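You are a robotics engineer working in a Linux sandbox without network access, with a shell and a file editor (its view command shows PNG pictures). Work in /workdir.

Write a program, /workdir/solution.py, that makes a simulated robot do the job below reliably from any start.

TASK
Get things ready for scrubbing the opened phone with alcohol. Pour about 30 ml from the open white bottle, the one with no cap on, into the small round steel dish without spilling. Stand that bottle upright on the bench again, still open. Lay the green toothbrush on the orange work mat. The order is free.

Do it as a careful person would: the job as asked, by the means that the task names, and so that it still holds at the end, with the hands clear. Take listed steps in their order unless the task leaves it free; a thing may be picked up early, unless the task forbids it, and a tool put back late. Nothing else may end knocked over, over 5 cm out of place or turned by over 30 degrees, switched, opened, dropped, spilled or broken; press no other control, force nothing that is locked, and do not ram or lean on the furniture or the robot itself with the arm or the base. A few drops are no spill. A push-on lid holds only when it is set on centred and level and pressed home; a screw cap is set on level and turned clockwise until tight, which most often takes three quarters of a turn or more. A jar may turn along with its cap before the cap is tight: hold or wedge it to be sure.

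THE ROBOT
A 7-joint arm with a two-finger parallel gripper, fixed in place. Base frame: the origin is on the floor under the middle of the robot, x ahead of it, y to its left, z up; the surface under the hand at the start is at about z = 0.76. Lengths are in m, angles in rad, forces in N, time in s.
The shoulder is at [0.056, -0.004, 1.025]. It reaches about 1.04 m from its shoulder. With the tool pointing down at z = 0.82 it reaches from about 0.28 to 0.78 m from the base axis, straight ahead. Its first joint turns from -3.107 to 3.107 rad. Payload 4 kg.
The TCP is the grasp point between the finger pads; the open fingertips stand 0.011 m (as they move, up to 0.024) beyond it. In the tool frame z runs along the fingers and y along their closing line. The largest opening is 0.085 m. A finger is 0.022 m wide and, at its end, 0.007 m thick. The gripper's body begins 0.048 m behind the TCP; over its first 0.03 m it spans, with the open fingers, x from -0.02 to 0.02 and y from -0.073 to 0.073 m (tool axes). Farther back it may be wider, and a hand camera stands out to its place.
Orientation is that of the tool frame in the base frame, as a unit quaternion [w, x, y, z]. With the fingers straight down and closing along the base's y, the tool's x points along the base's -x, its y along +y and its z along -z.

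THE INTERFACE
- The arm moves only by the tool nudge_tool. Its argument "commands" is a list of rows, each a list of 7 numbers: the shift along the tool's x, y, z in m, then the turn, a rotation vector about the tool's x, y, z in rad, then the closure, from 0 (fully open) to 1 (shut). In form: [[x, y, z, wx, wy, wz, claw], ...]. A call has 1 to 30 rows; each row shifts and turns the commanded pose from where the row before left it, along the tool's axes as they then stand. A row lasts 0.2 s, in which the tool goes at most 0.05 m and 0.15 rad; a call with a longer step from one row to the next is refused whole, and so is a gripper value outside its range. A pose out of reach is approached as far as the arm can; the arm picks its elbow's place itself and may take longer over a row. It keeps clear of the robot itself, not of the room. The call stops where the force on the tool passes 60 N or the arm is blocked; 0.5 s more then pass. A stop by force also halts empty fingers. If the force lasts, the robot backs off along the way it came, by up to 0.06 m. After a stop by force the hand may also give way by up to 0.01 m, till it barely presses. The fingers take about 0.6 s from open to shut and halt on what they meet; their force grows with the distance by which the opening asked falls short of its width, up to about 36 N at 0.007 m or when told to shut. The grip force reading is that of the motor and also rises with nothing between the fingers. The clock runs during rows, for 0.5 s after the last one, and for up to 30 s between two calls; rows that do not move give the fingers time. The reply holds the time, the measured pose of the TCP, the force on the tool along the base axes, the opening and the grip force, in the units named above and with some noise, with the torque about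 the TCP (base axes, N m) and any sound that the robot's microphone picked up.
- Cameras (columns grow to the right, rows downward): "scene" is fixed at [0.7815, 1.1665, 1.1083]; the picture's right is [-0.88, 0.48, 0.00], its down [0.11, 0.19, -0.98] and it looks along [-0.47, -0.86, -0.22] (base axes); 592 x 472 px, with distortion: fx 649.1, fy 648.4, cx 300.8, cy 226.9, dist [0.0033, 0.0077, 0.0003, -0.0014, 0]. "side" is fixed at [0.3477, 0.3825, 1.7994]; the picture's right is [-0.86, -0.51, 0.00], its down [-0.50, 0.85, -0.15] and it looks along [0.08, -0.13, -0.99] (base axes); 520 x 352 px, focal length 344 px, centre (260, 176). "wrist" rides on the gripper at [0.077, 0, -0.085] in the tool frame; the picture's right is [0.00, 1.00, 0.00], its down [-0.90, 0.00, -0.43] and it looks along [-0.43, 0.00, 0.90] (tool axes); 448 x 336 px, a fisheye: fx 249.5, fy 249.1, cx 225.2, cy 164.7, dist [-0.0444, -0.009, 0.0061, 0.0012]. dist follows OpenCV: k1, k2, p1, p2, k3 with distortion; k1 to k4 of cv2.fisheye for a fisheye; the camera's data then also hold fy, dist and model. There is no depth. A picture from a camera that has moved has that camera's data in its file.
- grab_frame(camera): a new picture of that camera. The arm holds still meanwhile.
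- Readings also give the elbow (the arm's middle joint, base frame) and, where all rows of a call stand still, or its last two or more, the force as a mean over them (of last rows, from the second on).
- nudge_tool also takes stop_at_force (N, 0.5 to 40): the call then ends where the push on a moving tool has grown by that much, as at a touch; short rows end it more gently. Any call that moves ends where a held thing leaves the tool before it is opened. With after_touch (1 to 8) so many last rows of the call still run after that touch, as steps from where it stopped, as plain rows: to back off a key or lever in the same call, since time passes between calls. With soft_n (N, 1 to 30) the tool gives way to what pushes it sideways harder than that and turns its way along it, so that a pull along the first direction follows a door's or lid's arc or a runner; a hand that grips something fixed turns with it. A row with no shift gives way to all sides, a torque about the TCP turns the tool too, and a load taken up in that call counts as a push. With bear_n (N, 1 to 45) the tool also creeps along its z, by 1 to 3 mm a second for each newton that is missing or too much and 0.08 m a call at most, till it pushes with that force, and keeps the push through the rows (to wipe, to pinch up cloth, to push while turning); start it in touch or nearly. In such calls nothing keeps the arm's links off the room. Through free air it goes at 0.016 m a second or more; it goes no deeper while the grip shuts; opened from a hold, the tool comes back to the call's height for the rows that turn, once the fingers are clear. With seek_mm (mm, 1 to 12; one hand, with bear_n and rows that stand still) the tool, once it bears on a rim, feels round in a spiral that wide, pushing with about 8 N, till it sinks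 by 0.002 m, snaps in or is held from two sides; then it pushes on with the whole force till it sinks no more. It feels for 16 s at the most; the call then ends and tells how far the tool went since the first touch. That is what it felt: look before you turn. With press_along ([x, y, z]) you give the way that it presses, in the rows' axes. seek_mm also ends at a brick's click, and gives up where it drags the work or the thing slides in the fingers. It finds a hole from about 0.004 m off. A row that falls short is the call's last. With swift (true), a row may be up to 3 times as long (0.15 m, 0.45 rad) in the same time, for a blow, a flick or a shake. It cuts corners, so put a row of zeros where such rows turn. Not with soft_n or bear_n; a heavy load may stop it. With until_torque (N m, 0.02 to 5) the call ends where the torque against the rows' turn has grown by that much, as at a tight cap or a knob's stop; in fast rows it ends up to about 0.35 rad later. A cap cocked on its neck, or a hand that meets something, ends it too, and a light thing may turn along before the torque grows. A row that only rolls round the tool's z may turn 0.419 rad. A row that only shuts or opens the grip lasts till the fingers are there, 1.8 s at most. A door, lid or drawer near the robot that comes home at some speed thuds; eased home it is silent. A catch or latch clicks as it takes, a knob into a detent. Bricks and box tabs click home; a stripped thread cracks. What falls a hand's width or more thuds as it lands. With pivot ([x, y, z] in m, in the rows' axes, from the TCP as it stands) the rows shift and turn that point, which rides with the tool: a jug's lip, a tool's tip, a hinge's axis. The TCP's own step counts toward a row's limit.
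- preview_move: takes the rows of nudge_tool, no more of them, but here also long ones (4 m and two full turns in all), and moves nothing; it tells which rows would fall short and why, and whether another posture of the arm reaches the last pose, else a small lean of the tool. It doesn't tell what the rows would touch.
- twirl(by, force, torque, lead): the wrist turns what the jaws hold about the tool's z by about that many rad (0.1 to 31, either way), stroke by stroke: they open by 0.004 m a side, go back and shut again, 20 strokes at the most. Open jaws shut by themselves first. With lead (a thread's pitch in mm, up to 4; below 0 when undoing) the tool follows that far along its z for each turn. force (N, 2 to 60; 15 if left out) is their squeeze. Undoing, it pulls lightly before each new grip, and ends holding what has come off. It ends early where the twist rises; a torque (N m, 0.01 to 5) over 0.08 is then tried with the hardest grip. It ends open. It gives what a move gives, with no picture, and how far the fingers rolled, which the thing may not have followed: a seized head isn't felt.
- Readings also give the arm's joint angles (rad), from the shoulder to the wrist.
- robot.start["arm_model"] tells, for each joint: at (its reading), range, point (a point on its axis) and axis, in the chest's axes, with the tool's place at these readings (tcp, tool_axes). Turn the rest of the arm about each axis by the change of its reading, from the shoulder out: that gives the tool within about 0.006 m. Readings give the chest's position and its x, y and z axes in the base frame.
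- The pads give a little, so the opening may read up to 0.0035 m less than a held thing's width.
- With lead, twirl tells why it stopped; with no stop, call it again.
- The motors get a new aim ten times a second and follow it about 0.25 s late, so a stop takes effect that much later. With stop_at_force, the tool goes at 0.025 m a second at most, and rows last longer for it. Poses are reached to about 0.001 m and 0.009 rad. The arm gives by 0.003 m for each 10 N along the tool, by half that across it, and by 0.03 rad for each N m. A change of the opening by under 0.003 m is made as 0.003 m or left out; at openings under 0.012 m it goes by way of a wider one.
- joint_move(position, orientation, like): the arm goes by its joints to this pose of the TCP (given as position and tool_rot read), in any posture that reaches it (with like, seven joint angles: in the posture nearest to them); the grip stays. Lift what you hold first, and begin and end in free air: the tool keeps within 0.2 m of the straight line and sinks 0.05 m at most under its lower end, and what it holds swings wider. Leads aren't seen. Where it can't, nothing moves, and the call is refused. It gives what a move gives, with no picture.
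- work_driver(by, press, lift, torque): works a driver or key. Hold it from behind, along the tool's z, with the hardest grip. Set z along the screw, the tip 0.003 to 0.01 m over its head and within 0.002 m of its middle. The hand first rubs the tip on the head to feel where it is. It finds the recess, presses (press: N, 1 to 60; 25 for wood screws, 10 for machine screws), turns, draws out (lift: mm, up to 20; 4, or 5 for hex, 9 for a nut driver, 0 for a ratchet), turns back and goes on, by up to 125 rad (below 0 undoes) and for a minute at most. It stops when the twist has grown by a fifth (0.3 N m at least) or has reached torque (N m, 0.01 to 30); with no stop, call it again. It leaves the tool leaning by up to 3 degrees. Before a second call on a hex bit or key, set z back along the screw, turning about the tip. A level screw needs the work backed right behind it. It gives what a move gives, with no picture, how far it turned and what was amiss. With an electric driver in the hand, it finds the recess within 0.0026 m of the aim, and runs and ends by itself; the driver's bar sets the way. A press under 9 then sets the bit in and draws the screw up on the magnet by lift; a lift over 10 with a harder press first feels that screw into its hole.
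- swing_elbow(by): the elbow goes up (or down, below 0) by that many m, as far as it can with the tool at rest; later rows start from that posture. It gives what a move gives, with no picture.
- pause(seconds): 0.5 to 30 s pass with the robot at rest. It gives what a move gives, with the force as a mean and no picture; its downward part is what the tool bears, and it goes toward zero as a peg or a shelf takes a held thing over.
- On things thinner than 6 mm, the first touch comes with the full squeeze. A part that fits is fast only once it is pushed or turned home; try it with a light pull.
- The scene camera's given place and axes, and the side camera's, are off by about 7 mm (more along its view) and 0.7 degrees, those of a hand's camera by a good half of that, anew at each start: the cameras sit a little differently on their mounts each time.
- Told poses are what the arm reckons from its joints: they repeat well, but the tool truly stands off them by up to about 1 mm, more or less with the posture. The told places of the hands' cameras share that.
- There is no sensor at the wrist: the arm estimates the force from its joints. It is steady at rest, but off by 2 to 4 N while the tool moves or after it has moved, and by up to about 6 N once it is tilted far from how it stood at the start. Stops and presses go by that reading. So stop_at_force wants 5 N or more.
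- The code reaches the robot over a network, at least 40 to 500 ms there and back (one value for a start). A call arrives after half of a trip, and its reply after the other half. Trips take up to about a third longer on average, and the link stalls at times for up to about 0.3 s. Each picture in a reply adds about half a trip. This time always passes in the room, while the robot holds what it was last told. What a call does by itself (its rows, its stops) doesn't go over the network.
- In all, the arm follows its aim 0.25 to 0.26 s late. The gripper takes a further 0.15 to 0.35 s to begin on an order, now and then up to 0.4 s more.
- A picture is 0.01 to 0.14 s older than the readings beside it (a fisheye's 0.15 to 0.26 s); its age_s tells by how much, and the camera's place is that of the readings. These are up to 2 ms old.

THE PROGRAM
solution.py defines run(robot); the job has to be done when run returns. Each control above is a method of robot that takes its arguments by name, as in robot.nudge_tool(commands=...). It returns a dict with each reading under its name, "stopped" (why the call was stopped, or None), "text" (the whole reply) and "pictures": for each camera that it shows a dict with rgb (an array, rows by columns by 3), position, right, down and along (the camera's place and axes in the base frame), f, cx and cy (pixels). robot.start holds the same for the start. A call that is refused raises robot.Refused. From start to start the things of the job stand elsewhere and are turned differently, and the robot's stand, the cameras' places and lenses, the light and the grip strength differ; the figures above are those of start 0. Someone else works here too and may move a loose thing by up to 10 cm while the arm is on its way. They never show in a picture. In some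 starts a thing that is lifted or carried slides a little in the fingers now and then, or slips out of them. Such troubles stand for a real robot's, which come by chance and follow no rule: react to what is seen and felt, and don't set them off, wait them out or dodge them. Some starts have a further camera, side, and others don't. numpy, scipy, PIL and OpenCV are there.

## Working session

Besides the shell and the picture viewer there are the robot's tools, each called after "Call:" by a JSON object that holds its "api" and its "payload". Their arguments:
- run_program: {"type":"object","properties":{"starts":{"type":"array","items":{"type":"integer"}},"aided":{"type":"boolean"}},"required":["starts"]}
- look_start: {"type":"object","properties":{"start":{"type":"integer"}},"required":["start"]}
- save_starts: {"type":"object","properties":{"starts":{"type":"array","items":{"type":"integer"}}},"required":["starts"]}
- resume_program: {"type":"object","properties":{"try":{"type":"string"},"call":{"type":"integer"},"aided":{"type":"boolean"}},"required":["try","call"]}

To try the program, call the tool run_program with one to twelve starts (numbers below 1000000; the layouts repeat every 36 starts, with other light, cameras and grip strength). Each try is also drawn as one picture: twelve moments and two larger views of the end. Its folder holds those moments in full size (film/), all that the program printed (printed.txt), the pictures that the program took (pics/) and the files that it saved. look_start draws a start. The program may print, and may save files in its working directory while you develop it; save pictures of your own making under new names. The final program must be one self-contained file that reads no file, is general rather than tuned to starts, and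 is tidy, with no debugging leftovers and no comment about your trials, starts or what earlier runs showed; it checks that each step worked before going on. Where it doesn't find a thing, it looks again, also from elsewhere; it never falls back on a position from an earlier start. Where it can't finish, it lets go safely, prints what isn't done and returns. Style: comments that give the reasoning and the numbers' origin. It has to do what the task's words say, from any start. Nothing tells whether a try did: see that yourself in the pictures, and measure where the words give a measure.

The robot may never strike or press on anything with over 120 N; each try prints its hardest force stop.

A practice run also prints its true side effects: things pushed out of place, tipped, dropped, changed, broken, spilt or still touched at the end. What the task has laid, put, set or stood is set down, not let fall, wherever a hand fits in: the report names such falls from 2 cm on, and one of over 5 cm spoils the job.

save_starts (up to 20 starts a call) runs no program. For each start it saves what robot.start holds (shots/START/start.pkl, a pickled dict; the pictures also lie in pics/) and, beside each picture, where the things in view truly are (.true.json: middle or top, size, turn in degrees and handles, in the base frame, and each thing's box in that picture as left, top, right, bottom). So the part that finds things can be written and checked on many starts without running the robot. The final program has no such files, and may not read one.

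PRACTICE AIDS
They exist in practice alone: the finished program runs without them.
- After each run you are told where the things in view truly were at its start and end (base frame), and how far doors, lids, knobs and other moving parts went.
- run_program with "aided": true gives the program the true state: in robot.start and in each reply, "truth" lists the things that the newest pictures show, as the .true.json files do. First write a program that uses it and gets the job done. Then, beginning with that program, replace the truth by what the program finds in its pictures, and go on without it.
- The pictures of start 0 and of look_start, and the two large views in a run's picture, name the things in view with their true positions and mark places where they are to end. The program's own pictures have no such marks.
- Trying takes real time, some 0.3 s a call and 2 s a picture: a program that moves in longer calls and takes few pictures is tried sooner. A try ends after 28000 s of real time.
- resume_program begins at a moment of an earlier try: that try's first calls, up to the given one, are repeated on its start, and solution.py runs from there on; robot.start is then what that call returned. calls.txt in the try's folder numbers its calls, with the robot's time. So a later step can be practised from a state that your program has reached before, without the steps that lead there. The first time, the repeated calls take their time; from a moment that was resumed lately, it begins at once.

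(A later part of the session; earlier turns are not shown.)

Call:
{"api": "run_program", "payload": {"starts": [2008,2009,2010,2011,2012,2013,2014,2015,2016,2017,2018,2019]}}

```text
start 2008: the program ran to its end; ended at 196 s after 138 calls; force stops 0; side effects: none; picture: runs/028_start2008/film.png
truly, at the start (base frame, m): alcohol refill bottle middle [0.64, 0.49, 0.817], turned 72.0 degrees; steel dish middle [0.58, 0.58, 0.771], turned -45.0 degrees; repair bench top [0.736, 0.537, 0.76], turned -45.0 degrees; cleaning toothbrush middle [0.515, 0.372, 0.766], turned -109.0 degrees; silicone work mat middle [0.391, 0.484, 0.761], turned -47.0 degrees; white usb plug middle [0.121, 0.577, 1.176], turned -45.0 degrees; cream usb plug middle [0.155, 0.596, 1.176], turned -45.0 degrees; zoom knob middle [0.283, 0.49, 1.045], turned to 0.0 degrees (shut 0.0, open 270.0); red usb plug middle [0.188, 0.629, 1.176], turned -45.0 degrees; microscope head middle [0.274, 0.561, 1.034], slid to -0.0003 (shut -0.02, open 0.02); white usb plug middle [0.203, 0.645, 1.176], turned -45.0 degrees; short white charging lead middle [0.113, 0.57, 0.88]; red charging lead middle [0.163, 0.58, 0.838]; ring light lead middle [0.209, 0.647, 0.916]; long white charging lead middle [0.171, 0.583, 0.832]; cream charging lead middle [0.147, 0.572, 0.806]
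truly, at the end (base frame, m): alcohol refill bottle middle [0.64, 0.493, 0.817], turned 72.0 degrees; steel dish middle [0.58, 0.58, 0.771], turned -45.0 degrees; repair bench top [0.736, 0.537, 0.76], turned -45.0 degrees; cleaning toothbrush middle [0.441, 0.432, 0.767], turned -113.0 degrees; silicone work mat middle [0.391, 0.484, 0.761], turned -47.0 degrees; charging board middle [0.444, 0.377, 0.763], turned -117.0 degrees; phone main board middle [0.395, 0.47, 0.763], turned -28.0 degrees; zoom knob middle [0.283, 0.49, 1.045], turned to 0.0 degrees (shut 0.0, open 270.0); tin lid middle [0.52, 0.531, 0.77], turned -45.0 degrees; focus knob middle [0.405, 0.644, 0.995], turned to -2.5 degrees (shut -180.0, open 180.0); microscope head middle [0.274, 0.561, 1.034], slid to -0.0003 (shut -0.02, open 0.02); phone battery middle [0.345, 0.548, 0.766], turned -51.0 degrees; opened phone middle [0.333, 0.538, 0.765], turned -51.0 degrees; cotton scrap middle [0.464, 0.252, 0.761]; spout cap middle [0.541, 0.654, 0.867], turned -45.0 degrees; syringe plunger middle [0.579, 0.298, 0.771], slid to 0.0 (shut 0.0, open 0.019)
truly, parts that move: zoom knob turns from 0 (shut) to 270 (open) degrees: 0 at the start, 0 to 0 on the way, 0 at the end; microscope head slides from -20 (shut) to 20 (open) mm: -0.3 at the start, -0.3 to -0.3 on the way, -0.3 at the end; syringe plunger slides from 0 (shut) to 19 (open) mm: 0 at the start, 0 to 0 on the way, 0 at the end; focus knob turns from -180 (shut) to 180 (open) degrees: -2.5 at the start, -2.5 to -2.5 on the way, -2.5 at the end; heating plate dial turns from 0 (shut) to 180 (open) degrees: 0 at the start, 0 to 0 on the way, 0 at the end; heating plate button slides from 0 (shut) to 2 (open) mm: -0 at the start, -0 to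 -0 on the way, -0 at the end; bottle side slides from 0 (shut) to 5 (open) mm: -0 at the start, -0 to -0 on the way, -0 at the end
The bottle has slid in the fingers; it is set down and taken anew.
Poured 30 ml into the dish; the bottle stands on the bench again.
The toothbrush lies on the mat.

start 2009: the program ran to its end; ended at 165 s after 118 calls; force stops 0; side effects: none; picture: runs/028_start2009/film.png
truly, at the start (base frame, m): alcohol refill bottle middle [0.619, 0.503, 0.817], turned 165.0 degrees; steel dish middle [0.544, 0.615, 0.771], turned -45.0 degrees; repair bench top [0.701, 0.572, 0.76], turned -45.0 degrees; cleaning toothbrush middle [0.48, 0.407, 0.766], turned -109.0 degrees; silicone work mat middle [0.356, 0.52, 0.761], turned -47.0 degrees; cotton scrap middle [0.429, 0.287, 0.761]; button phone housing middle [0.547, 0.282, 0.763], turned -62.0 degrees; zoom knob middle [0.248, 0.525, 1.045], turned to 0.0 degrees (shut 0.0, open 270.0); syringe plunger middle [0.544, 0.334, 0.771], slid to 0.0 (shut 0.0, open 0.019); foam gasket middle [0.532, 0.319, 0.76], turned -64.0 degrees; button phone board middle [0.566, 0.273, 0.768], turned -51.0 degrees; charging board middle [0.409, 0.412, 0.763], turned -117.0 degrees; small display middle [0.596, 0.112, 0.761], turned -44.0 degrees; flux syringe middle [0.61, 0.367, 0.77], turned 27.0 degrees; plastic opening wedge middle [0.602, 0.399, 0.762], turned -57.0 degrees; microscope head middle [0.239, 0.596, 1.034], slid to -0.0003 (shut -0.02, open 0.02)
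truly, at the end (base frame, m): alcohol refill bottle middle [0.619, 0.503, 0.817], turned 164.0 degrees; steel dish middle [0.544, 0.615, 0.771], turned -45.0 degrees; repair bench top [0.701, 0.572, 0.76], turned -45.0 degrees; cleaning toothbrush middle [0.405, 0.468, 0.767], turned -113.0 degrees; silicone work mat middle [0.356, 0.52, 0.761], turned -47.0 degrees; phone main board middle [0.359, 0.505, 0.763], turned -28.0 degrees; charging board middle [0.409, 0.412, 0.763], turned -117.0 degrees; zoom knob middle [0.248, 0.525, 1.045], turned to 0.0 degrees (shut 0.0, open 270.0); tin lid middle [0.485, 0.567, 0.77], turned -45.0 degrees; focus knob middle [0.37, 0.679, 0.995], turned to -2.5 degrees (shut -180.0, open 180.0); solder paste tin middle [0.485, 0.567, 0.766], turned -45.0 degrees; microscope head middle [0.239, 0.596, 1.034], slid to -0.0003 (shut -0.02, open 0.02); phone battery middle [0.309, 0.584, 0.766], turned -51.0 degrees; opened phone middle [0.298, 0.573, 0.765], turned -51.0 degrees; spout cap middle [0.505, 0.69, 0.867], turned -45.0 degrees; cotton scrap middle [0.429, 0.287, 0.761]
truly, parts that move: zoom knob turns from 0 (shut) to 270 (open) degrees: 0 at the start, 0 to 0 on the way, 0 at the end; syringe plunger slides from 0 (shut) to 19 (open) mm: 0 at the start, 0 to 0 on the way, 0 at the end; microscope head slides from -20 (shut) to 20 (open) mm: -0.3 at the start, -0.3 to -0.3 on the way, -0.3 at the end; heating plate dial turns from 0 (shut) to 180 (open) degrees: 0 at the start, 0 to 0 on the way, 0 at the end; focus knob turns from -180 (shut) to 180 (open) degrees: -2.5 at the start, -2.5 to -2.5 on the way, -2.5 at the end; bottle side slides from 0 (shut) to 5 (open) mm: -0 at the start, -0 to -0 on the way, -0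 at the end
Poured 27 ml into the dish; the bottle stands on the bench again.
The toothbrush lies on the mat.

start 2010: the program ran to its end; ended at 170 s after 111 calls; force stops 0; side effects: none; picture: runs/028_start2010/film.png
truly, at the start (base frame, m): alcohol refill bottle middle [0.528, 0.417, 0.817], turned 36.0 degrees; steel dish middle [0.438, 0.509, 0.771], turned -45.0 degrees; repair bench top [0.594, 0.466, 0.76], turned -45.0 degrees; cleaning toothbrush middle [0.374, 0.301, 0.766], turned -109.0 degrees; silicone work mat middle [0.25, 0.414, 0.761], turned -47.0 degrees; zoom knob middle [0.142, 0.419, 1.045], turned to 0.0 degrees (shut 0.0, open 270.0); charging board middle [0.303, 0.306, 0.763], turned -117.0 degrees; microscope head middle [0.133, 0.49, 1.034], slid to -0.0003 (shut -0.02, open 0.02); syringe plunger middle [0.438, 0.228, 0.771], slid to 0.0 (shut 0.0, open 0.019); focus knob middle [0.264, 0.573, 0.995], turned to -2.5 degrees (shut -180.0, open 180.0); foam gasket middle [0.426, 0.213, 0.76], turned -64.0 degrees; cotton scrap middle [0.323, 0.181, 0.761]; flux syringe middle [0.504, 0.261, 0.77], turned 27.0 degrees; button phone housing middle [0.441, 0.176, 0.763], turned -62.0 degrees; plastic opening wedge middle [0.496, 0.293, 0.762], turned -57.0 degrees; button phone board middle [0.46, 0.167, 0.768], turned -51.0 degrees
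truly, at the end (base frame, m): alcohol refill bottle middle [0.528, 0.417, 0.817], turned 36.0 degrees; steel dish middle [0.438, 0.509, 0.771], turned -45.0 degrees; repair bench top [0.594, 0.466, 0.76], turned -45.0 degrees; cleaning toothbrush middle [0.297, 0.359, 0.767], turned -112.0 degrees; silicone work mat middle [0.25, 0.414, 0.761], turned -47.0 degrees; charging board middle [0.303, 0.306, 0.763], turned -117.0 degrees; phone main board middle [0.253, 0.399, 0.763], turned -28.0 degrees; zoom knob middle [0.142, 0.419, 1.045], turned to 0.0 degrees (shut 0.0, open 270.0); tin lid middle [0.379, 0.461, 0.77], turned -45.0 degrees; focus knob middle [0.264, 0.573, 0.995], turned to -2.5 degrees (shut -180.0, open 180.0); solder paste tin middle [0.379, 0.461, 0.766], turned -45.0 degrees; microscope head middle [0.133, 0.49, 1.034], slid to -0.0003 (shut -0.02, open 0.02); phone battery middle [0.203, 0.477, 0.766], turned -51.0 degrees; opened phone middle [0.191, 0.467, 0.765], turned -51.0 degrees; cotton scrap middle [0.323, 0.181, 0.761]; syringe plunger middle [0.438, 0.228, 0.771], slid to 0.0 (shut 0.0, open 0.019)
truly, parts that move: zoom knob turns from 0 (shut) to 270 (open) degrees: 0 at the start, 0 to 0 on the way, 0 at the end; microscope head slides from -20 (shut) to 20 (open) mm: -0.3 at the start, -0.3 to -0.3 on the way, -0.3 at the end; syringe plunger slides from 0 (shut) to 19 (open) mm: 0 at the start, 0 to 0 on the way, 0 at the end; focus knob turns from -180 (shut) to 180 (open) degrees: -2.5 at the start, -2.5 to -2.5 on the way, -2.5 at the end; heating plate dial turns from 0 (shut) to 180 (open) degrees: 0 at the start, 0 to 0 on the way, 0 at the end; bottle side slides from 0 (shut) to 5 (open) mm: -0 at the start, -0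 to -0 on the way, -0 at the end
Poured 28 ml into the dish; the bottle stands on the bench again.
The toothbrush lies on the mat.

start 2011: the program ran to its end; ended at 234 s after 140 calls; force stops 0; side effects: none; picture: runs/028_start2011/film.png
truly, at the start (base frame, m): alcohol refill bottle middle [0.484, 0.432, 0.817], turned 164.0 degrees; steel dish middle [0.438, 0.509, 0.771], turned -45.0 degrees; repair bench top [0.594, 0.466, 0.76], turned -45.0 degrees; cleaning toothbrush middle [0.374, 0.301, 0.766], turned -109.0 degrees; silicone work mat middle [0.25, 0.414, 0.761], turned -47.0 degrees; white usb plug middle [-0.02, 0.506, 1.176], turned -45.0 degrees; cream usb plug middle [0.013, 0.525, 1.176], turned -45.0 degrees; red usb plug middle [0.046, 0.559, 1.176], turned -45.0 degrees; white usb plug middle [0.062, 0.574, 1.176], turned -45.0 degrees; zoom knob middle [0.142, 0.419, 1.045], turned to 0.0 degrees (shut 0.0, open 270.0); microscope head middle [0.133, 0.49, 1.034], slid to -0.0003 (shut -0.02, open 0.02); short white charging lead middle [-0.028, 0.499, 0.88]; ring light lead middle [0.068, 0.576, 0.916]; microscope boom middle [0.173, 0.633, 0.987], turned to -0.0 degrees (shut 0.0, open 40.0); focus knob middle [0.264, 0.573, 0.995], turned to -2.5 degrees (shut -180.0, open 180.0); red charging lead middle [0.022, 0.509, 0.838]
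truly, at the end (base frame, m): alcohol refill bottle middle [0.484, 0.432, 0.817], turned 164.0 degrees; steel dish middle [0.438, 0.509, 0.771], turned -45.0 degrees; repair bench top [0.594, 0.466, 0.76], turned -45.0 degrees; cleaning toothbrush middle [0.307, 0.355, 0.767], turned -111.0 degrees; silicone work mat middle [0.25, 0.414, 0.761], turned -47.0 degrees; zoom knob middle [0.142, 0.419, 1.045], turned to 0.0 degrees (shut 0.0, open 270.0); focus knob middle [0.264, 0.573, 0.995], turned to -2.5 degrees (shut -180.0, open 180.0); microscope head middle [0.133, 0.49, 1.034], slid to -0.0003 (shut -0.02, open 0.02); tin lid middle [0.379, 0.461, 0.77], turned -45.0 degrees; charging board middle [0.303, 0.306, 0.763], turned -117.0 degrees; solder paste tin middle [0.379, 0.461, 0.766], turned -45.0 degrees; spout cap middle [0.399, 0.584, 0.867], turned -45.0 degrees; phone main board middle [0.253, 0.399, 0.763], turned -28.0 degrees; syringe plunger middle [0.438, 0.228, 0.771], slid to 0.0 (shut 0.0, open 0.019); plastic opening wedge middle [0.496, 0.293, 0.762], turned -57.0 degrees; bottle side middle [0.409, 0.573, 0.797], slid to -0.0 (shut 0.0, open 0.005)
truly, parts that move: zoom knob turns from 0 (shut) to 270 (open) degrees: 0 at the start, 0 to 0 on the way, 0 at the end; microscope head slides from -20 (shut) to 20 (open) mm: -0.3 at the start, -0.3 to -0.3 on the way, -0.3 at the end; microscope boom turns from 0 (shut) to 40 (open) degrees: -0 at the start, -0 to -0 on the way, -0 at the end; focus knob turns from -180 (shut) to 180 (open) degrees: -2.5 at the start, -2.5 to -2.5 on the way, -2.5 at the end; syringe plunger slides from 0 (shut) to 19 (open) mm: 0 at the start, 0 to 0 on the way, 0 at the end; heating plate dial turns from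 0 (shut) to 180 (open) degrees: 0 at the start, 0 to 0 on the way, 0 at the end; heating plate button slides from 0 (shut) to 2 (open) mm: -0 at the start, -0 to -0 on the way, -0 at the end; bottle side slides from 0 (shut) to 5 (open) mm: -0 at the start, -0 to -0 on the way, -0 at the end
Poured 26 ml into the dish; the bottle stands on the bench again.
Looking again: the hand didn't get to [0.296 0.362 0.807] (stopped in row 10: the held thing left the tool; the commanded pose is now the measured one).
The toothbrush lies on the mat.

start 2012: the program ran to its end; ended at 205 s after 137 calls; force stops 0; side effects: none; picture: runs/028_start2012/film.png
truly, at the start (base frame, m): alcohol refill bottle middle [0.525, 0.387, 0.817], turned 49.0 degrees; steel dish middle [0.342, 0.538, 0.771], turned 29.0 degrees; repair bench top [0.594, 0.466, 0.76], turned -45.0 degrees; cleaning toothbrush middle [0.374, 0.301, 0.766], turned -109.0 degrees; silicone work mat middle [0.25, 0.414, 0.761], turned -47.0 degrees; white usb plug middle [-0.02, 0.506, 1.176], turned -45.0 degrees; cream usb plug middle [0.013, 0.525, 1.176], turned -45.0 degrees; red usb plug middle [0.046, 0.559, 1.176], turned -45.0 degrees; zoom knob middle [0.142, 0.419, 1.045], turned to 0.0 degrees (shut 0.0, open 270.0); white usb plug middle [0.062, 0.574, 1.176], turned -45.0 degrees; microscope head middle [0.133, 0.49, 1.034], slid to -0.0003 (shut -0.02, open 0.02); short white charging lead middle [-0.028, 0.499, 0.88]; ring light lead middle [0.068, 0.576, 0.916]; microscope boom middle [0.173, 0.633, 0.987], turned to -0.0 degrees (shut 0.0, open 40.0); focus knob middle [0.264, 0.573, 0.995], turned to -2.5 degrees (shut -180.0, open 180.0); red charging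 lead middle [0.022, 0.509, 0.838]
truly, at the end (base frame, m): alcohol refill bottle middle [0.525, 0.387, 0.817], turned 48.0 degrees; steel dish middle [0.342, 0.538, 0.771], turned 29.0 degrees; repair bench top [0.594, 0.466, 0.76], turned -45.0 degrees; cleaning toothbrush middle [0.298, 0.361, 0.767], turned -112.0 degrees; silicone work mat middle [0.25, 0.414, 0.761], turned -47.0 degrees; zoom knob middle [0.142, 0.419, 1.045], turned to 0.0 degrees (shut 0.0, open 270.0); phone main board middle [0.253, 0.399, 0.763], turned -28.0 degrees; charging board middle [0.303, 0.306, 0.763], turned -117.0 degrees; tin lid middle [0.379, 0.461, 0.77], turned -45.0 degrees; focus knob middle [0.264, 0.573, 0.995], turned to -2.5 degrees (shut -180.0, open 180.0); solder paste tin middle [0.379, 0.461, 0.766], turned -45.0 degrees; microscope head middle [0.133, 0.49, 1.034], slid to -0.0003 (shut -0.02, open 0.02); phone battery middle [0.203, 0.477, 0.766], turned -51.0 degrees; opened phone middle [0.191, 0.467, 0.765], turned -51.0 degrees; spout cap middle [0.399, 0.584, 0.867], turned -45.0 degrees; cotton scrap middle [0.323, 0.181, 0.761]
truly, parts that move: zoom knob turns from 0 (shut) to 270 (open) degrees: 0 at the start, 0 to 0 on the way, 0 at the end; microscope head slides from -20 (shut) to 20 (open) mm: -0.3 at the start, -0.3 to -0.3 on the way, -0.3 at the end; microscope boom turns from 0 (shut) to 40 (open) degrees: -0 at the start, -0 to -0 on the way, -0 at the end; focus knob turns from -180 (shut) to 180 (open) degrees: -2.5 at the start, -2.5 to -2.5 on the way, -2.5 at the end; syringe plunger slides from 0 (shut) to 19 (open) mm: 0 at the start, 0 to 0 on the way, 0 at the end; heating plate dial turns from 0 (shut) to 180 (open) degrees: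 0 at the start, 0 to 0 on the way, 0 at the end; bottle side slides from 0 (shut) to 5 (open) mm: -0 at the start, -0 to -0 on the way, -0 at the end; tweezers leg turns from 0 (shut) to 5 (open) degrees: -0 at the start, -0 to -0 on the way, -0 at the end
Poured 32 ml into the dish; the bottle stands on the bench again.
The toothbrush lies on the mat.

start 2013: the program ran to its end; ended at 183 s after 125 calls; force stops 0; side effects: none; picture: runs/028_start2013/film.png
truly, at the start (base frame, m): alcohol refill bottle middle [0.627, 0.373, 0.817], turned 120.0 degrees; steel dish middle [0.469, 0.502, 0.771], turned 137.0 degrees; repair bench top [0.594, 0.537, 0.76], turned -45.0 degrees; cleaning toothbrush middle [0.383, 0.391, 0.766], turned -111.0 degrees; silicone work mat middle [0.25, 0.484, 0.761], turned -47.0 degrees; zoom knob middle [0.142, 0.49, 1.045], turned to 0.0 degrees (shut 0.0, open 270.0); microscope head middle [0.133, 0.561, 1.034], slid to -0.0003 (shut -0.02, open 0.02); cream usb plug middle [0.013, 0.596, 1.176], turned -45.0 degrees; focus knob middle [0.264, 0.644, 0.995], turned to -2.5 degrees (shut -180.0, open 180.0); white usb plug middle [-0.02, 0.577, 1.176], turned -45.0 degrees; ring light lead middle [0.068, 0.647, 0.916]; microscope boom middle [0.173, 0.703, 0.987], turned to -0.0 degrees (shut 0.0, open 40.0); short white charging lead middle [-0.028, 0.57, 0.88]; red charging lead middle [0.022, 0.58, 0.838]; long white charging lead middle [0.03, 0.583, 0.832]; phone main board middle [0.253, 0.47, 0.763], turned -28.0 degrees
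truly, at the end (base frame, m): alcohol refill bottle middle [0.627, 0.373, 0.817], turned 120.0 degrees; steel dish middle [0.469, 0.502, 0.771], turned 137.0 degrees; repair bench top [0.594, 0.537, 0.76], turned -45.0 degrees; cleaning toothbrush middle [0.301, 0.426, 0.767], turned -117.0 degrees; silicone work mat middle [0.25, 0.484, 0.761], turned -47.0 degrees; charging board middle [0.303, 0.376, 0.763], turned -117.0 degrees; phone main board middle [0.253, 0.47, 0.763], turned -28.0 degrees; zoom knob middle [0.142, 0.49, 1.045], turned to 0.0 degrees (shut 0.0, open 270.0); tin lid middle [0.379, 0.531, 0.77], turned -45.0 degrees; focus knob middle [0.264, 0.644, 0.995], turned to -2.5 degrees (shut -180.0, open 180.0); solder paste tin middle [0.379, 0.531, 0.766], turned -45.0 degrees; microscope head middle [0.133, 0.561, 1.034], slid to -0.0003 (shut -0.02, open 0.02); phone battery middle [0.203, 0.548, 0.766], turned -51.0 degrees; opened phone middle [0.191, 0.538, 0.765], turned -51.0 degrees; cotton scrap middle [0.323, 0.252, 0.761]; syringe plunger middle [0.438, 0.298, 0.771], slid to 0.0 (shut 0.0, open 0.019)
truly, parts that move: zoom knob turns from 0 (shut) to 270 (open) degrees: 0 at the start, 0 to 0 on the way, 0 at the end; microscope head slides from -20 (shut) to 20 (open) mm: -0.3 at the start, -0.3 to -0.3 on the way, -0.3 at the end; focus knob turns from -180 (shut) to 180 (open) degrees: -2.5 at the start, -2.5 to -2.5 on the way, -2.5 at the end; microscope boom turns from 0 (shut) to 40 (open) degrees: -0 at the start, -0 to -0 on the way, -0 at the end; syringe plunger slides from 0 (shut) to 19 (open) mm: 0 at the start, 0 to 0 on the way, 0 at the end; heating plate dial turns from 0 (shut) to 180 (open) degrees: 0 at the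 start, 0 to 0 on the way, 0 at the end; heating plate button slides from 0 (shut) to 2 (open) mm: -0 at the start, -0 to -0 on the way, -0 at the end
Poured 29 ml into the dish; the bottle stands on the bench again.
The toothbrush lies on the mat.

start 2014: the program ran to its end; ended at 180 s after 112 calls; force stops 0; side effects: none; picture: runs/028_start2014/film.png
truly, at the start (base frame, m): alcohol refill bottle middle [0.543, 0.392, 0.817], turned 94.0 degrees; steel dish middle [0.509, 0.509, 0.771], turned -45.0 degrees; repair bench top [0.665, 0.466, 0.76], turned -45.0 degrees; cleaning toothbrush middle [0.408, 0.29, 0.766], turned -125.0 degrees; silicone work mat middle [0.321, 0.413, 0.761], turned -47.0 degrees; white usb plug middle [0.051, 0.506, 1.176], turned -45.0 degrees; cream usb plug middle [0.084, 0.525, 1.176], turned -45.0 degrees; red usb plug middle [0.117, 0.559, 1.176], turned -45.0 degrees; zoom knob middle [0.213, 0.419, 1.045], turned to 0.0 degrees (shut 0.0, open 270.0); white usb plug middle [0.133, 0.574, 1.176], turned -45.0 degrees; microscope head middle [0.204, 0.49, 1.034], slid to -0.0003 (shut -0.02, open 0.02); short white charging lead middle [0.043, 0.5, 0.88]; ring light lead middle [0.139, 0.576, 0.916]; microscope boom middle [0.244, 0.633, 0.987], turned to -0.0 degrees (shut 0.0, open 40.0); focus knob middle [0.335, 0.573, 0.995], turned to -2.5 degrees (shut -180.0, open 180.0); red charging lead middle [0.093, 0.509, 0.838]
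truly, at the end (base frame, m): alcohol refill bottle middle [0.542, 0.392, 0.817], turned 103.0 degrees; steel dish middle [0.509, 0.509, 0.771], turned -45.0 degrees; repair bench top [0.665, 0.466, 0.76], turned -45.0 degrees; cleaning toothbrush middle [0.369, 0.36, 0.767], turned -113.0 degrees; silicone work mat middle [0.321, 0.413, 0.761], turned -47.0 degrees; charging board middle [0.374, 0.306, 0.763], turned -118.0 degrees; phone main board middle [0.324, 0.399, 0.763], turned -28.0 degrees; zoom knob middle [0.213, 0.419, 1.045], turned to 0.0 degrees (shut 0.0, open 270.0); tin lid middle [0.45, 0.46, 0.77], turned -45.0 degrees; focus knob middle [0.335, 0.573, 0.995], turned to -2.5 degrees (shut -180.0, open 180.0); solder paste tin middle [0.45, 0.46, 0.766], turned -45.0 degrees; microscope head middle [0.204, 0.49, 1.034], slid to -0.0003 (shut -0.02, open 0.02); phone battery middle [0.274, 0.477, 0.766], turned -51.0 degrees; opened phone middle [0.262, 0.467, 0.765], turned -51.0 degrees; cotton scrap middle [0.394, 0.181, 0.761]; syringe plunger middle [0.509, 0.227, 0.771], slid to 0.0 (shut 0.0, open 0.019)
truly, parts that move: zoom knob turns from 0 (shut) to 270 (open) degrees: 0 at the start, 0 to 0 on the way, 0 at the end; microscope head slides from -20 (shut) to 20 (open) mm: -0.3 at the start, -0.3 to -0.3 on the way, -0.3 at the end; microscope boom turns from 0 (shut) to 40 (open) degrees: -0 at the start, -0 to -0 on the way, -0 at the end; focus knob turns from -180 (shut) to 180 (open) degrees: -2.5 at the start, -2.5 to -2.5 on the way, -2.5 at the end; syringe plunger slides from 0 (shut) to 19 (open) mm: 0 at the start, 0 to 0 on the way, 0 at the end; heating plate dial turns from 0 (shut) to 180 (open) degrees: 0 at the start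, 0 to 0 on the way, 0 at the end; heating plate button slides from 0 (shut) to 2 (open) mm: -0 at the start, -0 to -0 on the way, -0 at the end; bottle side slides from 0 (shut) to 5 (open) mm: -0 at the start, -0 to -0 on the way, -0 at the end
Poured 30 ml into the dish; the bottle stands on the bench again.
The toothbrush lies on the mat.

start 2015: the program ran to its end; ended at 178 s after 114 calls; force stops 0; side effects: none; picture: runs/028_start2015/film.png
truly, at the start (base frame, m): alcohol refill bottle middle [0.546, 0.506, 0.817], turned 50.0 degrees; steel dish middle [0.474, 0.615, 0.771], turned -45.0 degrees; repair bench top [0.63, 0.572, 0.76], turned -45.0 degrees; cleaning toothbrush middle [0.409, 0.407, 0.766], turned -109.0 degrees; silicone work mat middle [0.285, 0.52, 0.761], turned -47.0 degrees; zoom knob middle [0.177, 0.525, 1.045], turned to 0.0 degrees (shut 0.0, open 270.0); microscope head middle [0.168, 0.596, 1.034], slid to -0.0003 (shut -0.02, open 0.02); white usb plug middle [0.015, 0.612, 1.176], turned -45.0 degrees; cream usb plug middle [0.049, 0.631, 1.176], turned -45.0 degrees; red usb plug middle [0.082, 0.665, 1.176], turned -45.0 degrees; white usb plug middle [0.097, 0.68, 1.176], turned -45.0 degrees; short white charging lead middle [0.007, 0.606, 0.88]; red charging lead middle [0.057, 0.615, 0.838]; ring light lead middle [0.103, 0.682, 0.916]; long white charging lead middle [0.065, 0.619, 0.832]; focus knob middle [0.299, 0.679, 0.995], turned to -2.5 degrees (shut -180.0, open 180.0)
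truly, at the end (base frame, m): alcohol refill bottle middle [0.548, 0.507, 0.817], turned 50.0 degrees; steel dish middle [0.474, 0.615, 0.771], turned -45.0 degrees; repair bench top [0.63, 0.572, 0.76], turned -45.0 degrees; cleaning toothbrush middle [0.335, 0.469, 0.767], turned -112.0 degrees; silicone work mat middle [0.285, 0.52, 0.761], turned -47.0 degrees; phone main board middle [0.288, 0.505, 0.763], turned -28.0 degrees; charging board middle [0.338, 0.412, 0.763], turned -117.0 degrees; zoom knob middle [0.177, 0.525, 1.045], turned to 0.0 degrees (shut 0.0, open 270.0); tin lid middle [0.414, 0.567, 0.77], turned -45.0 degrees; focus knob middle [0.299, 0.679, 0.995], turned to -2.5 degrees (shut -180.0, open 180.0); solder paste tin middle [0.414, 0.567, 0.766], turned -45.0 degrees; microscope head middle [0.168, 0.596, 1.034], slid to -0.0003 (shut -0.02, open 0.02); phone battery middle [0.239, 0.584, 0.766], turned -51.0 degrees; opened phone middle [0.227, 0.573, 0.765], turned -51.0 degrees; spout cap middle [0.435, 0.69, 0.867], turned -45.0 degrees; cotton scrap middle [0.358, 0.287, 0.761]
truly, parts that move: zoom knob turns from 0 (shut) to 270 (open) degrees: 0 at the start, 0 to 0 on the way, 0 at the end; microscope head slides from -20 (shut) to 20 (open) mm: -0.3 at the start, -0.3 to -0.3 on the way, -0.3 at the end; focus knob turns from -180 (shut) to 180 (open) degrees: -2.5 at the start, -2.5 to -2.5 on the way, -2.5 at the end; syringe plunger slides from 0 (shut) to 19 (open) mm: 0 at the start, 0 to 0 on the way, 0 at the end; heating plate dial turns from 0 (shut) to 180 (open) degrees: 0 at the start, 0 to 0 on the way, 0 at the end; heating plate button slides from 0 (shut) to 2 (open) mm: -0 at the start, -0 to -0 on the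 way, -0 at the end; bottle side slides from 0 (shut) to 5 (open) mm: -0 at the start, -0 to -0 on the way, -0 at the end
Poured 30 ml into the dish; the bottle stands on the bench again.
The toothbrush lies on the mat.

start 2016: the program ran to its end; ended at 157 s after 112 calls; force stops 0; side effects: none; picture: runs/028_start2016/film.png
truly, at the start (base frame, m): alcohol refill bottle middle [0.597, 0.478, 0.817], turned 101.0 degrees; steel dish middle [0.516, 0.574, 0.771], turned 35.0 degrees; repair bench top [0.63, 0.572, 0.76], turned -45.0 degrees; cleaning toothbrush middle [0.409, 0.407, 0.766], turned -109.0 degrees; silicone work mat middle [0.285, 0.52, 0.761], turned -47.0 degrees; zoom knob middle [0.178, 0.525, 1.045], turned to 0.0 degrees (shut 0.0, open 270.0); microscope head middle [0.168, 0.596, 1.034], slid to -0.0003 (shut -0.02, open 0.02); charging board middle [0.339, 0.412, 0.763], turned -117.0 degrees; syringe plunger middle [0.474, 0.333, 0.771], slid to 0.0 (shut 0.0, open 0.019); button phone housing middle [0.476, 0.282, 0.763], turned -62.0 degrees; button phone board middle [0.495, 0.273, 0.768], turned -51.0 degrees; focus knob middle [0.3, 0.679, 0.995], turned to -2.5 degrees (shut -180.0, open 180.0); flux syringe middle [0.54, 0.367, 0.77], turned 27.0 degrees; phone main board middle [0.289, 0.505, 0.763], turned -28.0 degrees; plastic opening wedge middle [0.531, 0.399, 0.762], turned -57.0 degrees; tin lid middle [0.414, 0.566, 0.77], turned -45.0 degrees
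truly, at the end (base frame, m): alcohol refill bottle middle [0.596, 0.478, 0.817], turned 104.0 degrees; steel dish middle [0.516, 0.574, 0.771], turned 35.0 degrees; repair bench top [0.63, 0.572, 0.76], turned -45.0 degrees; cleaning toothbrush middle [0.334, 0.469, 0.767], turned -112.0 degrees; silicone work mat middle [0.285, 0.52, 0.761], turned -47.0 degrees; zoom knob middle [0.178, 0.525, 1.045], turned to 0.0 degrees (shut 0.0, open 270.0); phone main board middle [0.289, 0.505, 0.763], turned -28.0 degrees; charging board middle [0.339, 0.412, 0.763], turned -117.0 degrees; tin lid middle [0.414, 0.566, 0.77], turned -45.0 degrees; focus knob middle [0.3, 0.679, 0.995], turned to -2.5 degrees (shut -180.0, open 180.0); solder paste tin middle [0.414, 0.566, 0.766], turned -45.0 degrees; microscope head middle [0.168, 0.596, 1.034], slid to -0.0003 (shut -0.02, open 0.02); phone battery middle [0.239, 0.583, 0.766], turned -51.0 degrees; opened phone middle [0.227, 0.573, 0.765], turned -51.0 degrees; spout cap middle [0.435, 0.689, 0.867], turned -45.0 degrees; syringe plunger middle [0.474, 0.333, 0.771], slid to 0.0 (shut 0.0, open 0.019)
truly, parts that move: zoom knob turns from 0 (shut) to 270 (open) degrees: 0 at the start, 0 to 0 on the way, 0 at the end; microscope head slides from -20 (shut) to 20 (open) mm: -0.3 at the start, -0.3 to -0.3 on the way, -0.3 at the end; syringe plunger slides from 0 (shut) to 19 (open) mm: 0 at the start, 0 to 0 on the way, 0 at the end; focus knob turns from -180 (shut) to 180 (open) degrees: -2.5 at the start, -2.5 to -2.5 on the way, -2.5 at the end; heating plate dial turns from 0 (shut) to 180 (open) degrees: 0 at the start, 0 to 0 on the way, 0 at the end; heating plate button slides from 0 (shut) to 2 (open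) mm: -0 at the start, -0 to -0 on the way, -0 at the end; bottle side slides from 0 (shut) to 5 (open) mm: -0 at the start, -0 to -0 on the way, -0 at the end; tweezers leg turns from 0 (shut) to 5 (open) degrees: -0 at the start, -0 to -0 on the way, -0 at the end
Poured 31 ml into the dish; the bottle stands on the bench again.
The toothbrush lies on the mat.

start 2017: the program ran to its end; ended at 160 s after 112 calls; force stops 0; side effects: none; picture: runs/028_start2017/film.png
truly, at the start (base frame, m): alcohol refill bottle middle [0.554, 0.44, 0.817], turned 163.0 degrees; steel dish middle [0.487, 0.541, 0.771], turned -19.0 degrees; repair bench top [0.63, 0.502, 0.76], turned -45.0 degrees; cleaning toothbrush middle [0.409, 0.336, 0.766], turned -109.0 degrees; silicone work mat middle [0.285, 0.449, 0.761], turned -47.0 degrees; zoom knob middle [0.177, 0.455, 1.045], turned to 0.0 degrees (shut 0.0, open 270.0); microscope head middle [0.168, 0.525, 1.034], slid to -0.0003 (shut -0.02, open 0.02); charging board middle [0.338, 0.341, 0.763], turned -117.0 degrees; syringe plunger middle [0.473, 0.263, 0.771], slid to 0.0 (shut 0.0, open 0.019); foam gasket middle [0.461, 0.249, 0.76], turned -64.0 degrees; button phone housing middle [0.476, 0.211, 0.763], turned -62.0 degrees; focus knob middle [0.299, 0.608, 0.995], turned to -2.5 degrees (shut -180.0, open 180.0); flux syringe middle [0.54, 0.296, 0.77], turned 27.0 degrees; button phone board middle [0.495, 0.203, 0.768], turned -51.0 degrees; phone main board middle [0.288, 0.435, 0.763], turned -28.0 degrees; plastic opening wedge middle [0.531, 0.328, 0.762], turned -57.0 degrees
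truly, at the end (base frame, m): alcohol refill bottle middle [0.554, 0.44, 0.817], turned 169.0 degrees; steel dish middle [0.487, 0.541, 0.771], turned -19.0 degrees; repair bench top [0.63, 0.502, 0.76], turned -45.0 degrees; cleaning toothbrush middle [0.334, 0.395, 0.767], turned -112.0 degrees; silicone work mat middle [0.285, 0.449, 0.761], turned -47.0 degrees; zoom knob middle [0.177, 0.455, 1.045], turned to 0.0 degrees (shut 0.0, open 270.0); charging board middle [0.338, 0.341, 0.763], turned -117.0 degrees; phone main board middle [0.288, 0.435, 0.763], turned -28.0 degrees; tin lid middle [0.414, 0.496, 0.77], turned -45.0 degrees; focus knob middle [0.299, 0.608, 0.995], turned to -2.5 degrees (shut -180.0, open 180.0); microscope head middle [0.168, 0.525, 1.034], slid to -0.0003 (shut -0.02, open 0.02); phone battery middle [0.239, 0.513, 0.766], turned -51.0 degrees; opened phone middle [0.227, 0.503, 0.765], turned -51.0 degrees; spout cap middle [0.435, 0.619, 0.867], turned -45.0 degrees; syringe plunger middle [0.473, 0.263, 0.771], slid to 0.0 (shut 0.0, open 0.019); foam gasket middle [0.461, 0.249, 0.76], turned -64.0 degrees
truly, parts that move: zoom knob turns from 0 (shut) to 270 (open) degrees: 0 at the start, 0 to 0 on the way, 0 at the end; microscope head slides from -20 (shut) to 20 (open) mm: -0.3 at the start, -0.3 to -0.3 on the way, -0.3 at the end; syringe plunger slides from 0 (shut) to 19 (open) mm: 0 at the start, 0 to 0 on the way, 0 at the end; focus knob turns from -180 (shut) to 180 (open) degrees: -2.5 at the start, -2.5 to -2.5 on the way, -2.5 at the end; heating plate dial turns from 0 (shut) to 180 (open) degrees: 0 at the start, 0 to 0 on the way, 0 at the end; heating plate button slides from 0 (shut) to 2 (open) mm: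 -0 at the start, -0 to -0 on the way, -0 at the end; bottle side slides from 0 (shut) to 5 (open) mm: -0 at the start, -0 to -0 on the way, -0 at the end
Poured 30 ml into the dish; the bottle stands on the bench again.
The toothbrush lies on the mat.

start 2018: the program ran to its end; ended at 197 s after 127 calls; force stops 0; side effects: none; picture: runs/028_start2018/film.png
truly, at the start (base frame, m): alcohol refill bottle middle [0.569, 0.301, 0.817], turned 33.0 degrees; steel dish middle [0.438, 0.438, 0.771], turned -45.0 degrees; repair bench top [0.595, 0.395, 0.76], turned -45.0 degrees; cleaning toothbrush middle [0.374, 0.23, 0.766], turned -109.0 degrees; silicone work mat middle [0.25, 0.343, 0.761], turned -47.0 degrees; cream usb plug middle [0.013, 0.455, 1.176], turned -45.0 degrees; white usb plug middle [-0.02, 0.436, 1.176], turned -45.0 degrees; red usb plug middle [0.047, 0.488, 1.176], turned -45.0 degrees; white usb plug middle [0.062, 0.503, 1.176], turned -45.0 degrees; zoom knob middle [0.142, 0.349, 1.045], turned to 0.0 degrees (shut 0.0, open 270.0); microscope head middle [0.133, 0.419, 1.034], slid to -0.0003 (shut -0.02, open 0.02); microscope boom middle [0.174, 0.562, 0.987], turned to -0.0 degrees (shut 0.0, open 40.0); focus knob middle [0.264, 0.502, 0.995], turned to -2.5 degrees (shut -180.0, open 180.0); ring light lead middle [0.068, 0.505, 0.916]; short white charging lead middle [-0.028, 0.429, 0.88]; red charging lead middle [0.022, 0.438, 0.838]
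truly, at the end (base frame, m): alcohol refill bottle middle [0.568, 0.302, 0.817], turned 37.0 degrees; steel dish middle [0.438, 0.438, 0.771], turned -45.0 degrees; repair bench top [0.595, 0.395, 0.76], turned -45.0 degrees; cleaning toothbrush middle [0.3, 0.29, 0.767], turned -112.0 degrees; silicone work mat middle [0.25, 0.343, 0.761], turned -47.0 degrees; charging board middle [0.303, 0.235, 0.763], turned -117.0 degrees; phone main board middle [0.253, 0.329, 0.763], turned -28.0 degrees; zoom knob middle [0.142, 0.349, 1.045], turned to 0.0 degrees (shut 0.0, open 270.0); tin lid middle [0.379, 0.39, 0.77], turned -45.0 degrees; focus knob middle [0.264, 0.502, 0.995], turned to -2.5 degrees (shut -180.0, open 180.0); solder paste tin middle [0.379, 0.39, 0.766], turned -45.0 degrees; microscope head middle [0.133, 0.419, 1.034], slid to -0.0003 (shut -0.02, open 0.02); phone battery middle [0.203, 0.407, 0.766], turned -51.0 degrees; opened phone middle [0.192, 0.397, 0.765], turned -51.0 degrees; cotton scrap middle [0.323, 0.11, 0.761]; spout cap middle [0.4, 0.513, 0.867], turned -45.0 degrees
truly, parts that move: zoom knob turns from 0 (shut) to 270 (open) degrees: 0 at the start, 0 to 0 on the way, 0 at the end; microscope head slides from -20 (shut) to 20 (open) mm: -0.3 at the start, -0.3 to -0.3 on the way, -0.3 at the end; microscope boom turns from 0 (shut) to 40 (open) degrees: -0 at the start, -0 to -0 on the way, -0 at the end; focus knob turns from -180 (shut) to 180 (open) degrees: -2.5 at the start, -2.5 to -2.5 on the way, -2.5 at the end; syringe plunger slides from 0 (shut) to 19 (open) mm: 0 at the start, 0 to 0 on the way, 0 at the end; heating plate dial turns from 0 (shut) to 180 (open) degrees: 0 at the start, 0 to 0 on the way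, 0 at the end; heating plate button slides from 0 (shut) to 2 (open) mm: -0 at the start, -0 to -0 on the way, -0 at the end; bottle side slides from 0 (shut) to 5 (open) mm: -0 at the start, -0 to -0 on the way, -0 at the end
Poured 29 ml into the dish; the bottle stands on the bench again.
The toothbrush lies on the mat.

start 2019: the program ran to its end; ended at 357 s after 241 calls; force stops 0; side effects: none; picture: runs/028_start2019/film.png
truly, at the start (base frame, m): alcohol refill bottle middle [0.579, 0.352, 0.817], turned -152.0 degrees; steel dish middle [0.403, 0.545, 0.771], turned -45.0 degrees; repair bench top [0.559, 0.502, 0.76], turned -45.0 degrees; cleaning toothbrush middle [0.351, 0.36, 0.765], turned -114.0 degrees; silicone work mat middle [0.215, 0.449, 0.761], turned -47.0 degrees; flux syringe middle [0.469, 0.296, 0.77], turned 27.0 degrees; syringe plunger middle [0.403, 0.263, 0.771], slid to 0.0 (shut 0.0, open 0.019); plastic opening wedge middle [0.46, 0.328, 0.762], turned -57.0 degrees; button phone board middle [0.425, 0.203, 0.768], turned -51.0 degrees; foam gasket middle [0.39, 0.249, 0.76], turned -64.0 degrees; button phone housing middle [0.405, 0.211, 0.763], turned -62.0 degrees; bottle cap middle [0.746, 0.329, 0.892], turned -105.0 degrees; cotton scrap middle [0.288, 0.216, 0.761]; charging board middle [0.268, 0.341, 0.763], turned -117.0 degrees; screen cloth middle [0.662, 0.227, 0.761], its own corners [[0.554, 0.224, 0.761], [0.663, 0.124, 0.761], [0.765, 0.23, 0.761], [0.656, 0.329, 0.761]], 100% lying open; tin lid middle [0.343, 0.496, 0.77], turned -45.0 degrees
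truly, at the end (base frame, m): alcohol refill bottle middle [0.578, 0.35, 0.817], turned -167.0 degrees; steel dish middle [0.403, 0.545, 0.771], turned -45.0 degrees; repair bench top [0.559, 0.502, 0.76], turned -45.0 degrees; cleaning toothbrush middle [0.263, 0.398, 0.767], turned -112.0 degrees; silicone work mat middle [0.215, 0.449, 0.761], turned -47.0 degrees; charging board middle [0.268, 0.341, 0.763], turned -117.0 degrees; phone main board middle [0.218, 0.435, 0.763], turned -28.0 degrees; zoom knob middle [0.107, 0.455, 1.045], turned to 0.0 degrees (shut 0.0, open 270.0); tin lid middle [0.343, 0.496, 0.77], turned -45.0 degrees; focus knob middle [0.229, 0.608, 0.995], turned to -2.5 degrees (shut -180.0, open 180.0); solder paste tin middle [0.343, 0.496, 0.766], turned -45.0 degrees; microscope head middle [0.097, 0.525, 1.034], slid to -0.0003 (shut -0.02, open 0.02); phone battery middle [0.168, 0.513, 0.766], turned -51.0 degrees; opened phone middle [0.156, 0.503, 0.765], turned -51.0 degrees; spout cap middle [0.364, 0.619, 0.867], turned -45.0 degrees; cotton scrap middle [0.288, 0.216, 0.761]
truly, parts that move: syringe plunger slides from 0 (shut) to 19 (open) mm: 0 at the start, 0 to 0 on the way, 0 at the end; zoom knob turns from 0 (shut) to 270 (open) degrees: 0 at the start, 0 to 0 on the way, 0 at the end; microscope head slides from -20 (shut) to 20 (open) mm: -0.3 at the start, -0.3 to -0.3 on the way, -0.3 at the end; heating plate dial turns from 0 (shut) to 180 (open) degrees: 0 at the start, 0 to 0 on the way, 0 at the end; focus knob turns from -180 (shut) to 180 (open) degrees: -2.5 at the start, -2.5 to -2.5 on the way, -2.5 at the end; bottle side slides from 0 (shut) to 5 (open) mm: -0 at the start, -0 to -0 on the way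, -0 at the end; tweezers leg turns from 0 (shut) to 5 (open) degrees: -0 at the start, -0 to -0 on the way, -0 at the end
The bottle has slid in the fingers; it is set down and taken anew.
The bottle has slid in the fingers; it is set down and taken anew.
Not done as asked: 35 ml went into the dish. The bottle stands on the bench again.
The toothbrush lies on the mat.
```

```bash
cd /workdir && for s in 2019 2011; do echo == $s; cut -c1-120 runs/028_start$s/debug.txt | grep -v -E '^(travel|misfit|rim|fall)' | awk '{ if ($1=="held") { k=sprintf("%d %d", ($4+0)/2, ($7+0)); line=$0; if (line!=last) print; last=line } else print }' | head -90; done
```

```text
== 2019
bottle 0.8009
dish 0.6212
plan 0.0216 [-30.   5.  30.] -1 [ 0.224  0.649 -1.     2.076 -1.232 -1.098  0.973]
level 0.8749 94.0449
level 0.875 94.0449
held True [ 57.879   0.44  -34.259] 30.5 0.0535
held True [ 57.883   0.655 -34.148] 30.5 0.0535
held True [ 57.609   0.588 -33.948] 30.4 0.0535
held True [ 57.823   0.144 -33.732] 30.3 0.0535
held True [ 57.696   0.116 -34.167] 30.4 0.0535
held True [ 56.87    0.197 -34.952] 30.5 0.0531
held True [ 57.1    -0.024 -34.81 ] 30.4 0.0531
held True [ 57.062   0.12  -34.494] 30.5 0.0531
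held True [ 57.391  -0.348 -34.706] 30.4 0.0531
held True [ 57.614   0.297 -37.052] 28.0 0.0525
dishfit 0.7604 [0.002 0.001 0.   ]
top 89.2988
held True [ 56.744  -0.323 -35.971] 30.9 0.0525
held True [ 56.64   -0.001 -35.761] 30.7 0.0525
held True [ 56.475   0.135 -35.831] 30.6 0.0525
held True [ 56.295   0.286 -35.76 ] 30.8 0.0525
held True [ 56.252   0.252 -36.013] 30.6 0.0525
held True [ 56.268  -0.046 -36.   ] 30.7 0.0525
held True [ 56.386   0.104 -35.801] 30.9 0.0525
held True [ 56.382   0.236 -35.78 ] 30.7 0.0525
down True [ 0.726  0.473 -0.351] [-0.7, 0.4, 1.3]
held True [ 56.528  -0.145 -35.561] 30.8 0.0525
level 0.875 69.2162
level 0.8749 69.7229
held True [ 58.727   0.273 -32.784] 30.5 0.0525
held True [ 58.292   0.386 -32.574] 30.4 0.0525
held True [ 58.615   0.271 -32.953] 30.3 0.0525
held True [ 33.739  -0.01  -22.585] 30.2 0.0521
held True [ 32.603   0.517 -24.466] 31.5 0.0512
held True [ 32.267   0.066 -24.194] 32.0 0.0512
down True [-0.671  0.623 -0.317] [0.4, 0.3, 0.6]
held True [ 32.519   0.226 -24.685] 31.7 0.0512
level 0.8749 70.2297
level 0.8749 69.7229
held True [ 58.124  -0.363 -33.045] 30.0 0.0512
held True [ 36.553  -0.404 -18.257] 30.4 0.0512
down False [ 1.458  0.604 -0.036] [0.9, 1.0, 3.7]
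held True [ 36.371   0.016 -18.21 ] 30.8 0.0512
level 0.8751 69.7229
level 0.8748 69.2162
held True [ 58.093  -0.269 -33.03 ] 30.1 0.0512
held True [ 58.041  -0.453 -32.848] 30.3 0.0512
held True [ 57.991  -0.244 -32.89 ] 30.1 0.0512
held True [ 57.62   -0.599 -32.758] 30.2 0.0512
held True [ 57.753  -0.125 -33.041] 30.2 0.0512
held True [ 57.838  -0.431 -32.828] 30.0 0.0512
held True [ 57.923   0.034 -33.194] 29.9 0.0512
held True [ 58.101  -0.395 -33.165] 30.1 0.0512
held True [ 58.263  -0.727 -32.881] 30.1 0.0512
held True [ 59.204   0.133 -34.308] 28.2 0.0512
dishfit 0.8217 [0.002 0.001 0.   ]
top 90.4127
held True [ 58.234  -0.412 -33.022] 30.2 0.0512
held True [ 58.008  -0.356 -33.166] 30.1 0.0512
held True [ 57.848  -0.264 -32.911] 30.0 0.0512
held True [ 57.885  -0.424 -32.749] 30.1 0.0512
held True [ 58.006  -0.167 -32.777] 30.3 0.0512
held True [ 57.921  -0.148 -33.018] 30.2 0.0512
held True [ 58.012  -0.362 -33.056] 30.2 0.0512
held True [ 49.601   0.173 -36.501] 33.7 0.0512
down False [ 0.192 -0.676  0.119] [-2.2, 0.0, 5.9]
held True [ 49.304   0.292 -36.419] 33.6 0.0512
level 0.8749 58.5754
level 0.875 58.5754
brush 0.029 (1, 0) [ 0.299  0.662 -1.     1.585  0.583  1.221 -0.246]
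gap 0.0112
gap 0.0112
laid None [-0. -0.  0.]
== 2011
way 0.085 20 [-0.141 -0.181  1.204]
bottle 0.7673
dish 0.562
plan 0.0197 [45. 30. 30.] -1 [-0.342  0.782 -1.     1.842 -0.582  0.421  1.671]
level 0.8742 98.6053
level 0.8743 98.0986
held True [ 57.108  -0.227 -33.168] 30.1 0.0525
held True [ 57.419  -0.352 -33.207] 30.1 0.0525
held True [ 57.384  -0.555 -32.925] 30.2 0.0525
held True [ 57.42   -0.566 -32.723] 30.2 0.0525
held True [ 57.562  -0.842 -33.089] 30.2 0.0525
held True [ 57.28   -1.125 -33.224] 29.7 0.0525
held True [ 57.752  -1.183 -33.589] 29.8 0.0525
dishfit 0.8062 [ 0.002 -0.001  0.   ]
top 88.4144
held True [ 57.403  -0.945 -33.607] 29.8 0.0525
held True [ 57.564  -0.668 -33.186] 29.9 0.0525
held True [ 57.432  -0.634 -32.746] 30.3 0.0525
held True [ 57.376  -0.42  -32.844] 30.1 0.0525
held True [ 57.51   -0.54  -33.104] 30.2 0.0525
down True [-0.351 -0.47  -1.044] [-0.6, 1.0, 0.5]
held True [ 57.558  -0.438 -32.822] 30.1 0.0525
level 0.8741 71.7498
level 0.874 72.2565
brush 0.0289 (1, 0) [ 0.129  0.593 -1.     1.685  0.538  1.165 -0.037]
gap 0.0109
```

```bash
cd /workdir && cat > t_amt.py <<'EOF'
import glob,re,sys
import numpy as np
rows=[]
for d in sorted(glob.glob('runs/0*_start*')):
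    n=int(d.split('/')[1][:3])
    if n<int(sys.argv[1]): continue
    try: L=open(d+'/debug.txt').read().splitlines()
    except: continue
    lv=[];pitch=None;last=None;ev=[]
    seq=[]
    for l in L:
        w=l.split()
        if w[0]=='level' and w[2]!='None': seq.append(('l',float(w[2])))
        elif w[0]=='top': seq.append(('t',float(w[1])))
        elif w[0]=='held':
            m=re.findall(r'-?\d+\.?\d*(?:e-?\d+)?',l); seq.append(('h',[float(x) for x in m]))
        elif w[0]=='plan':
            m=re.findall(r'-?\d+\.?\d*(?:e-?\d+)?',l); seq.append(('p',[float(x) for x in m]))
    for i,(k,v) in enumerate(seq):
        if k=='t':
            before=[x for kk,x in seq[:i] if kk=='l'][-2:]
            after=[x for kk,x in seq[i:] if kk=='l'][:2]
            hb=[x for kk,x in seq[:i] if kk=='h'][-1]; ha=[x for kk,x in seq[i:] if kk=='h'][0]
            p=[x for kk,x in seq[:i] if kk=='p'][-1]
            if not after: continue
            b,a=np.mean(before),np.mean(after)
            pred=65.5+(89-v)*4.87
            print(d[5:], 'hold',p[3],'side',p[4],'before %.1f top %.2f after %.1f err %+.1f'%(b,v,a,pred-a),'y %.1f'%hb[1],'pitch %.1f->%.1f'%(hb[3],ha[3]),'gap',hb[4],ha[4])
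EOF
python t_amt.py 16
```

```text
Traceback (most recent call last):
  File "/workdir/t_amt.py", line 28, in <module>
    print(d[5:], 'hold',p[3],'side',p[4],'before %.1f top %.2f after %.1f err %+.1f'%(b,v,a,pred-a),'y %.1f'%hb[1],'pitch %.1f->%.1f'%(hb[3],ha[3]),'gap',hb[4],ha[4])
                                                                                                                                                          ~~^^^
IndexError: list index out of range
```

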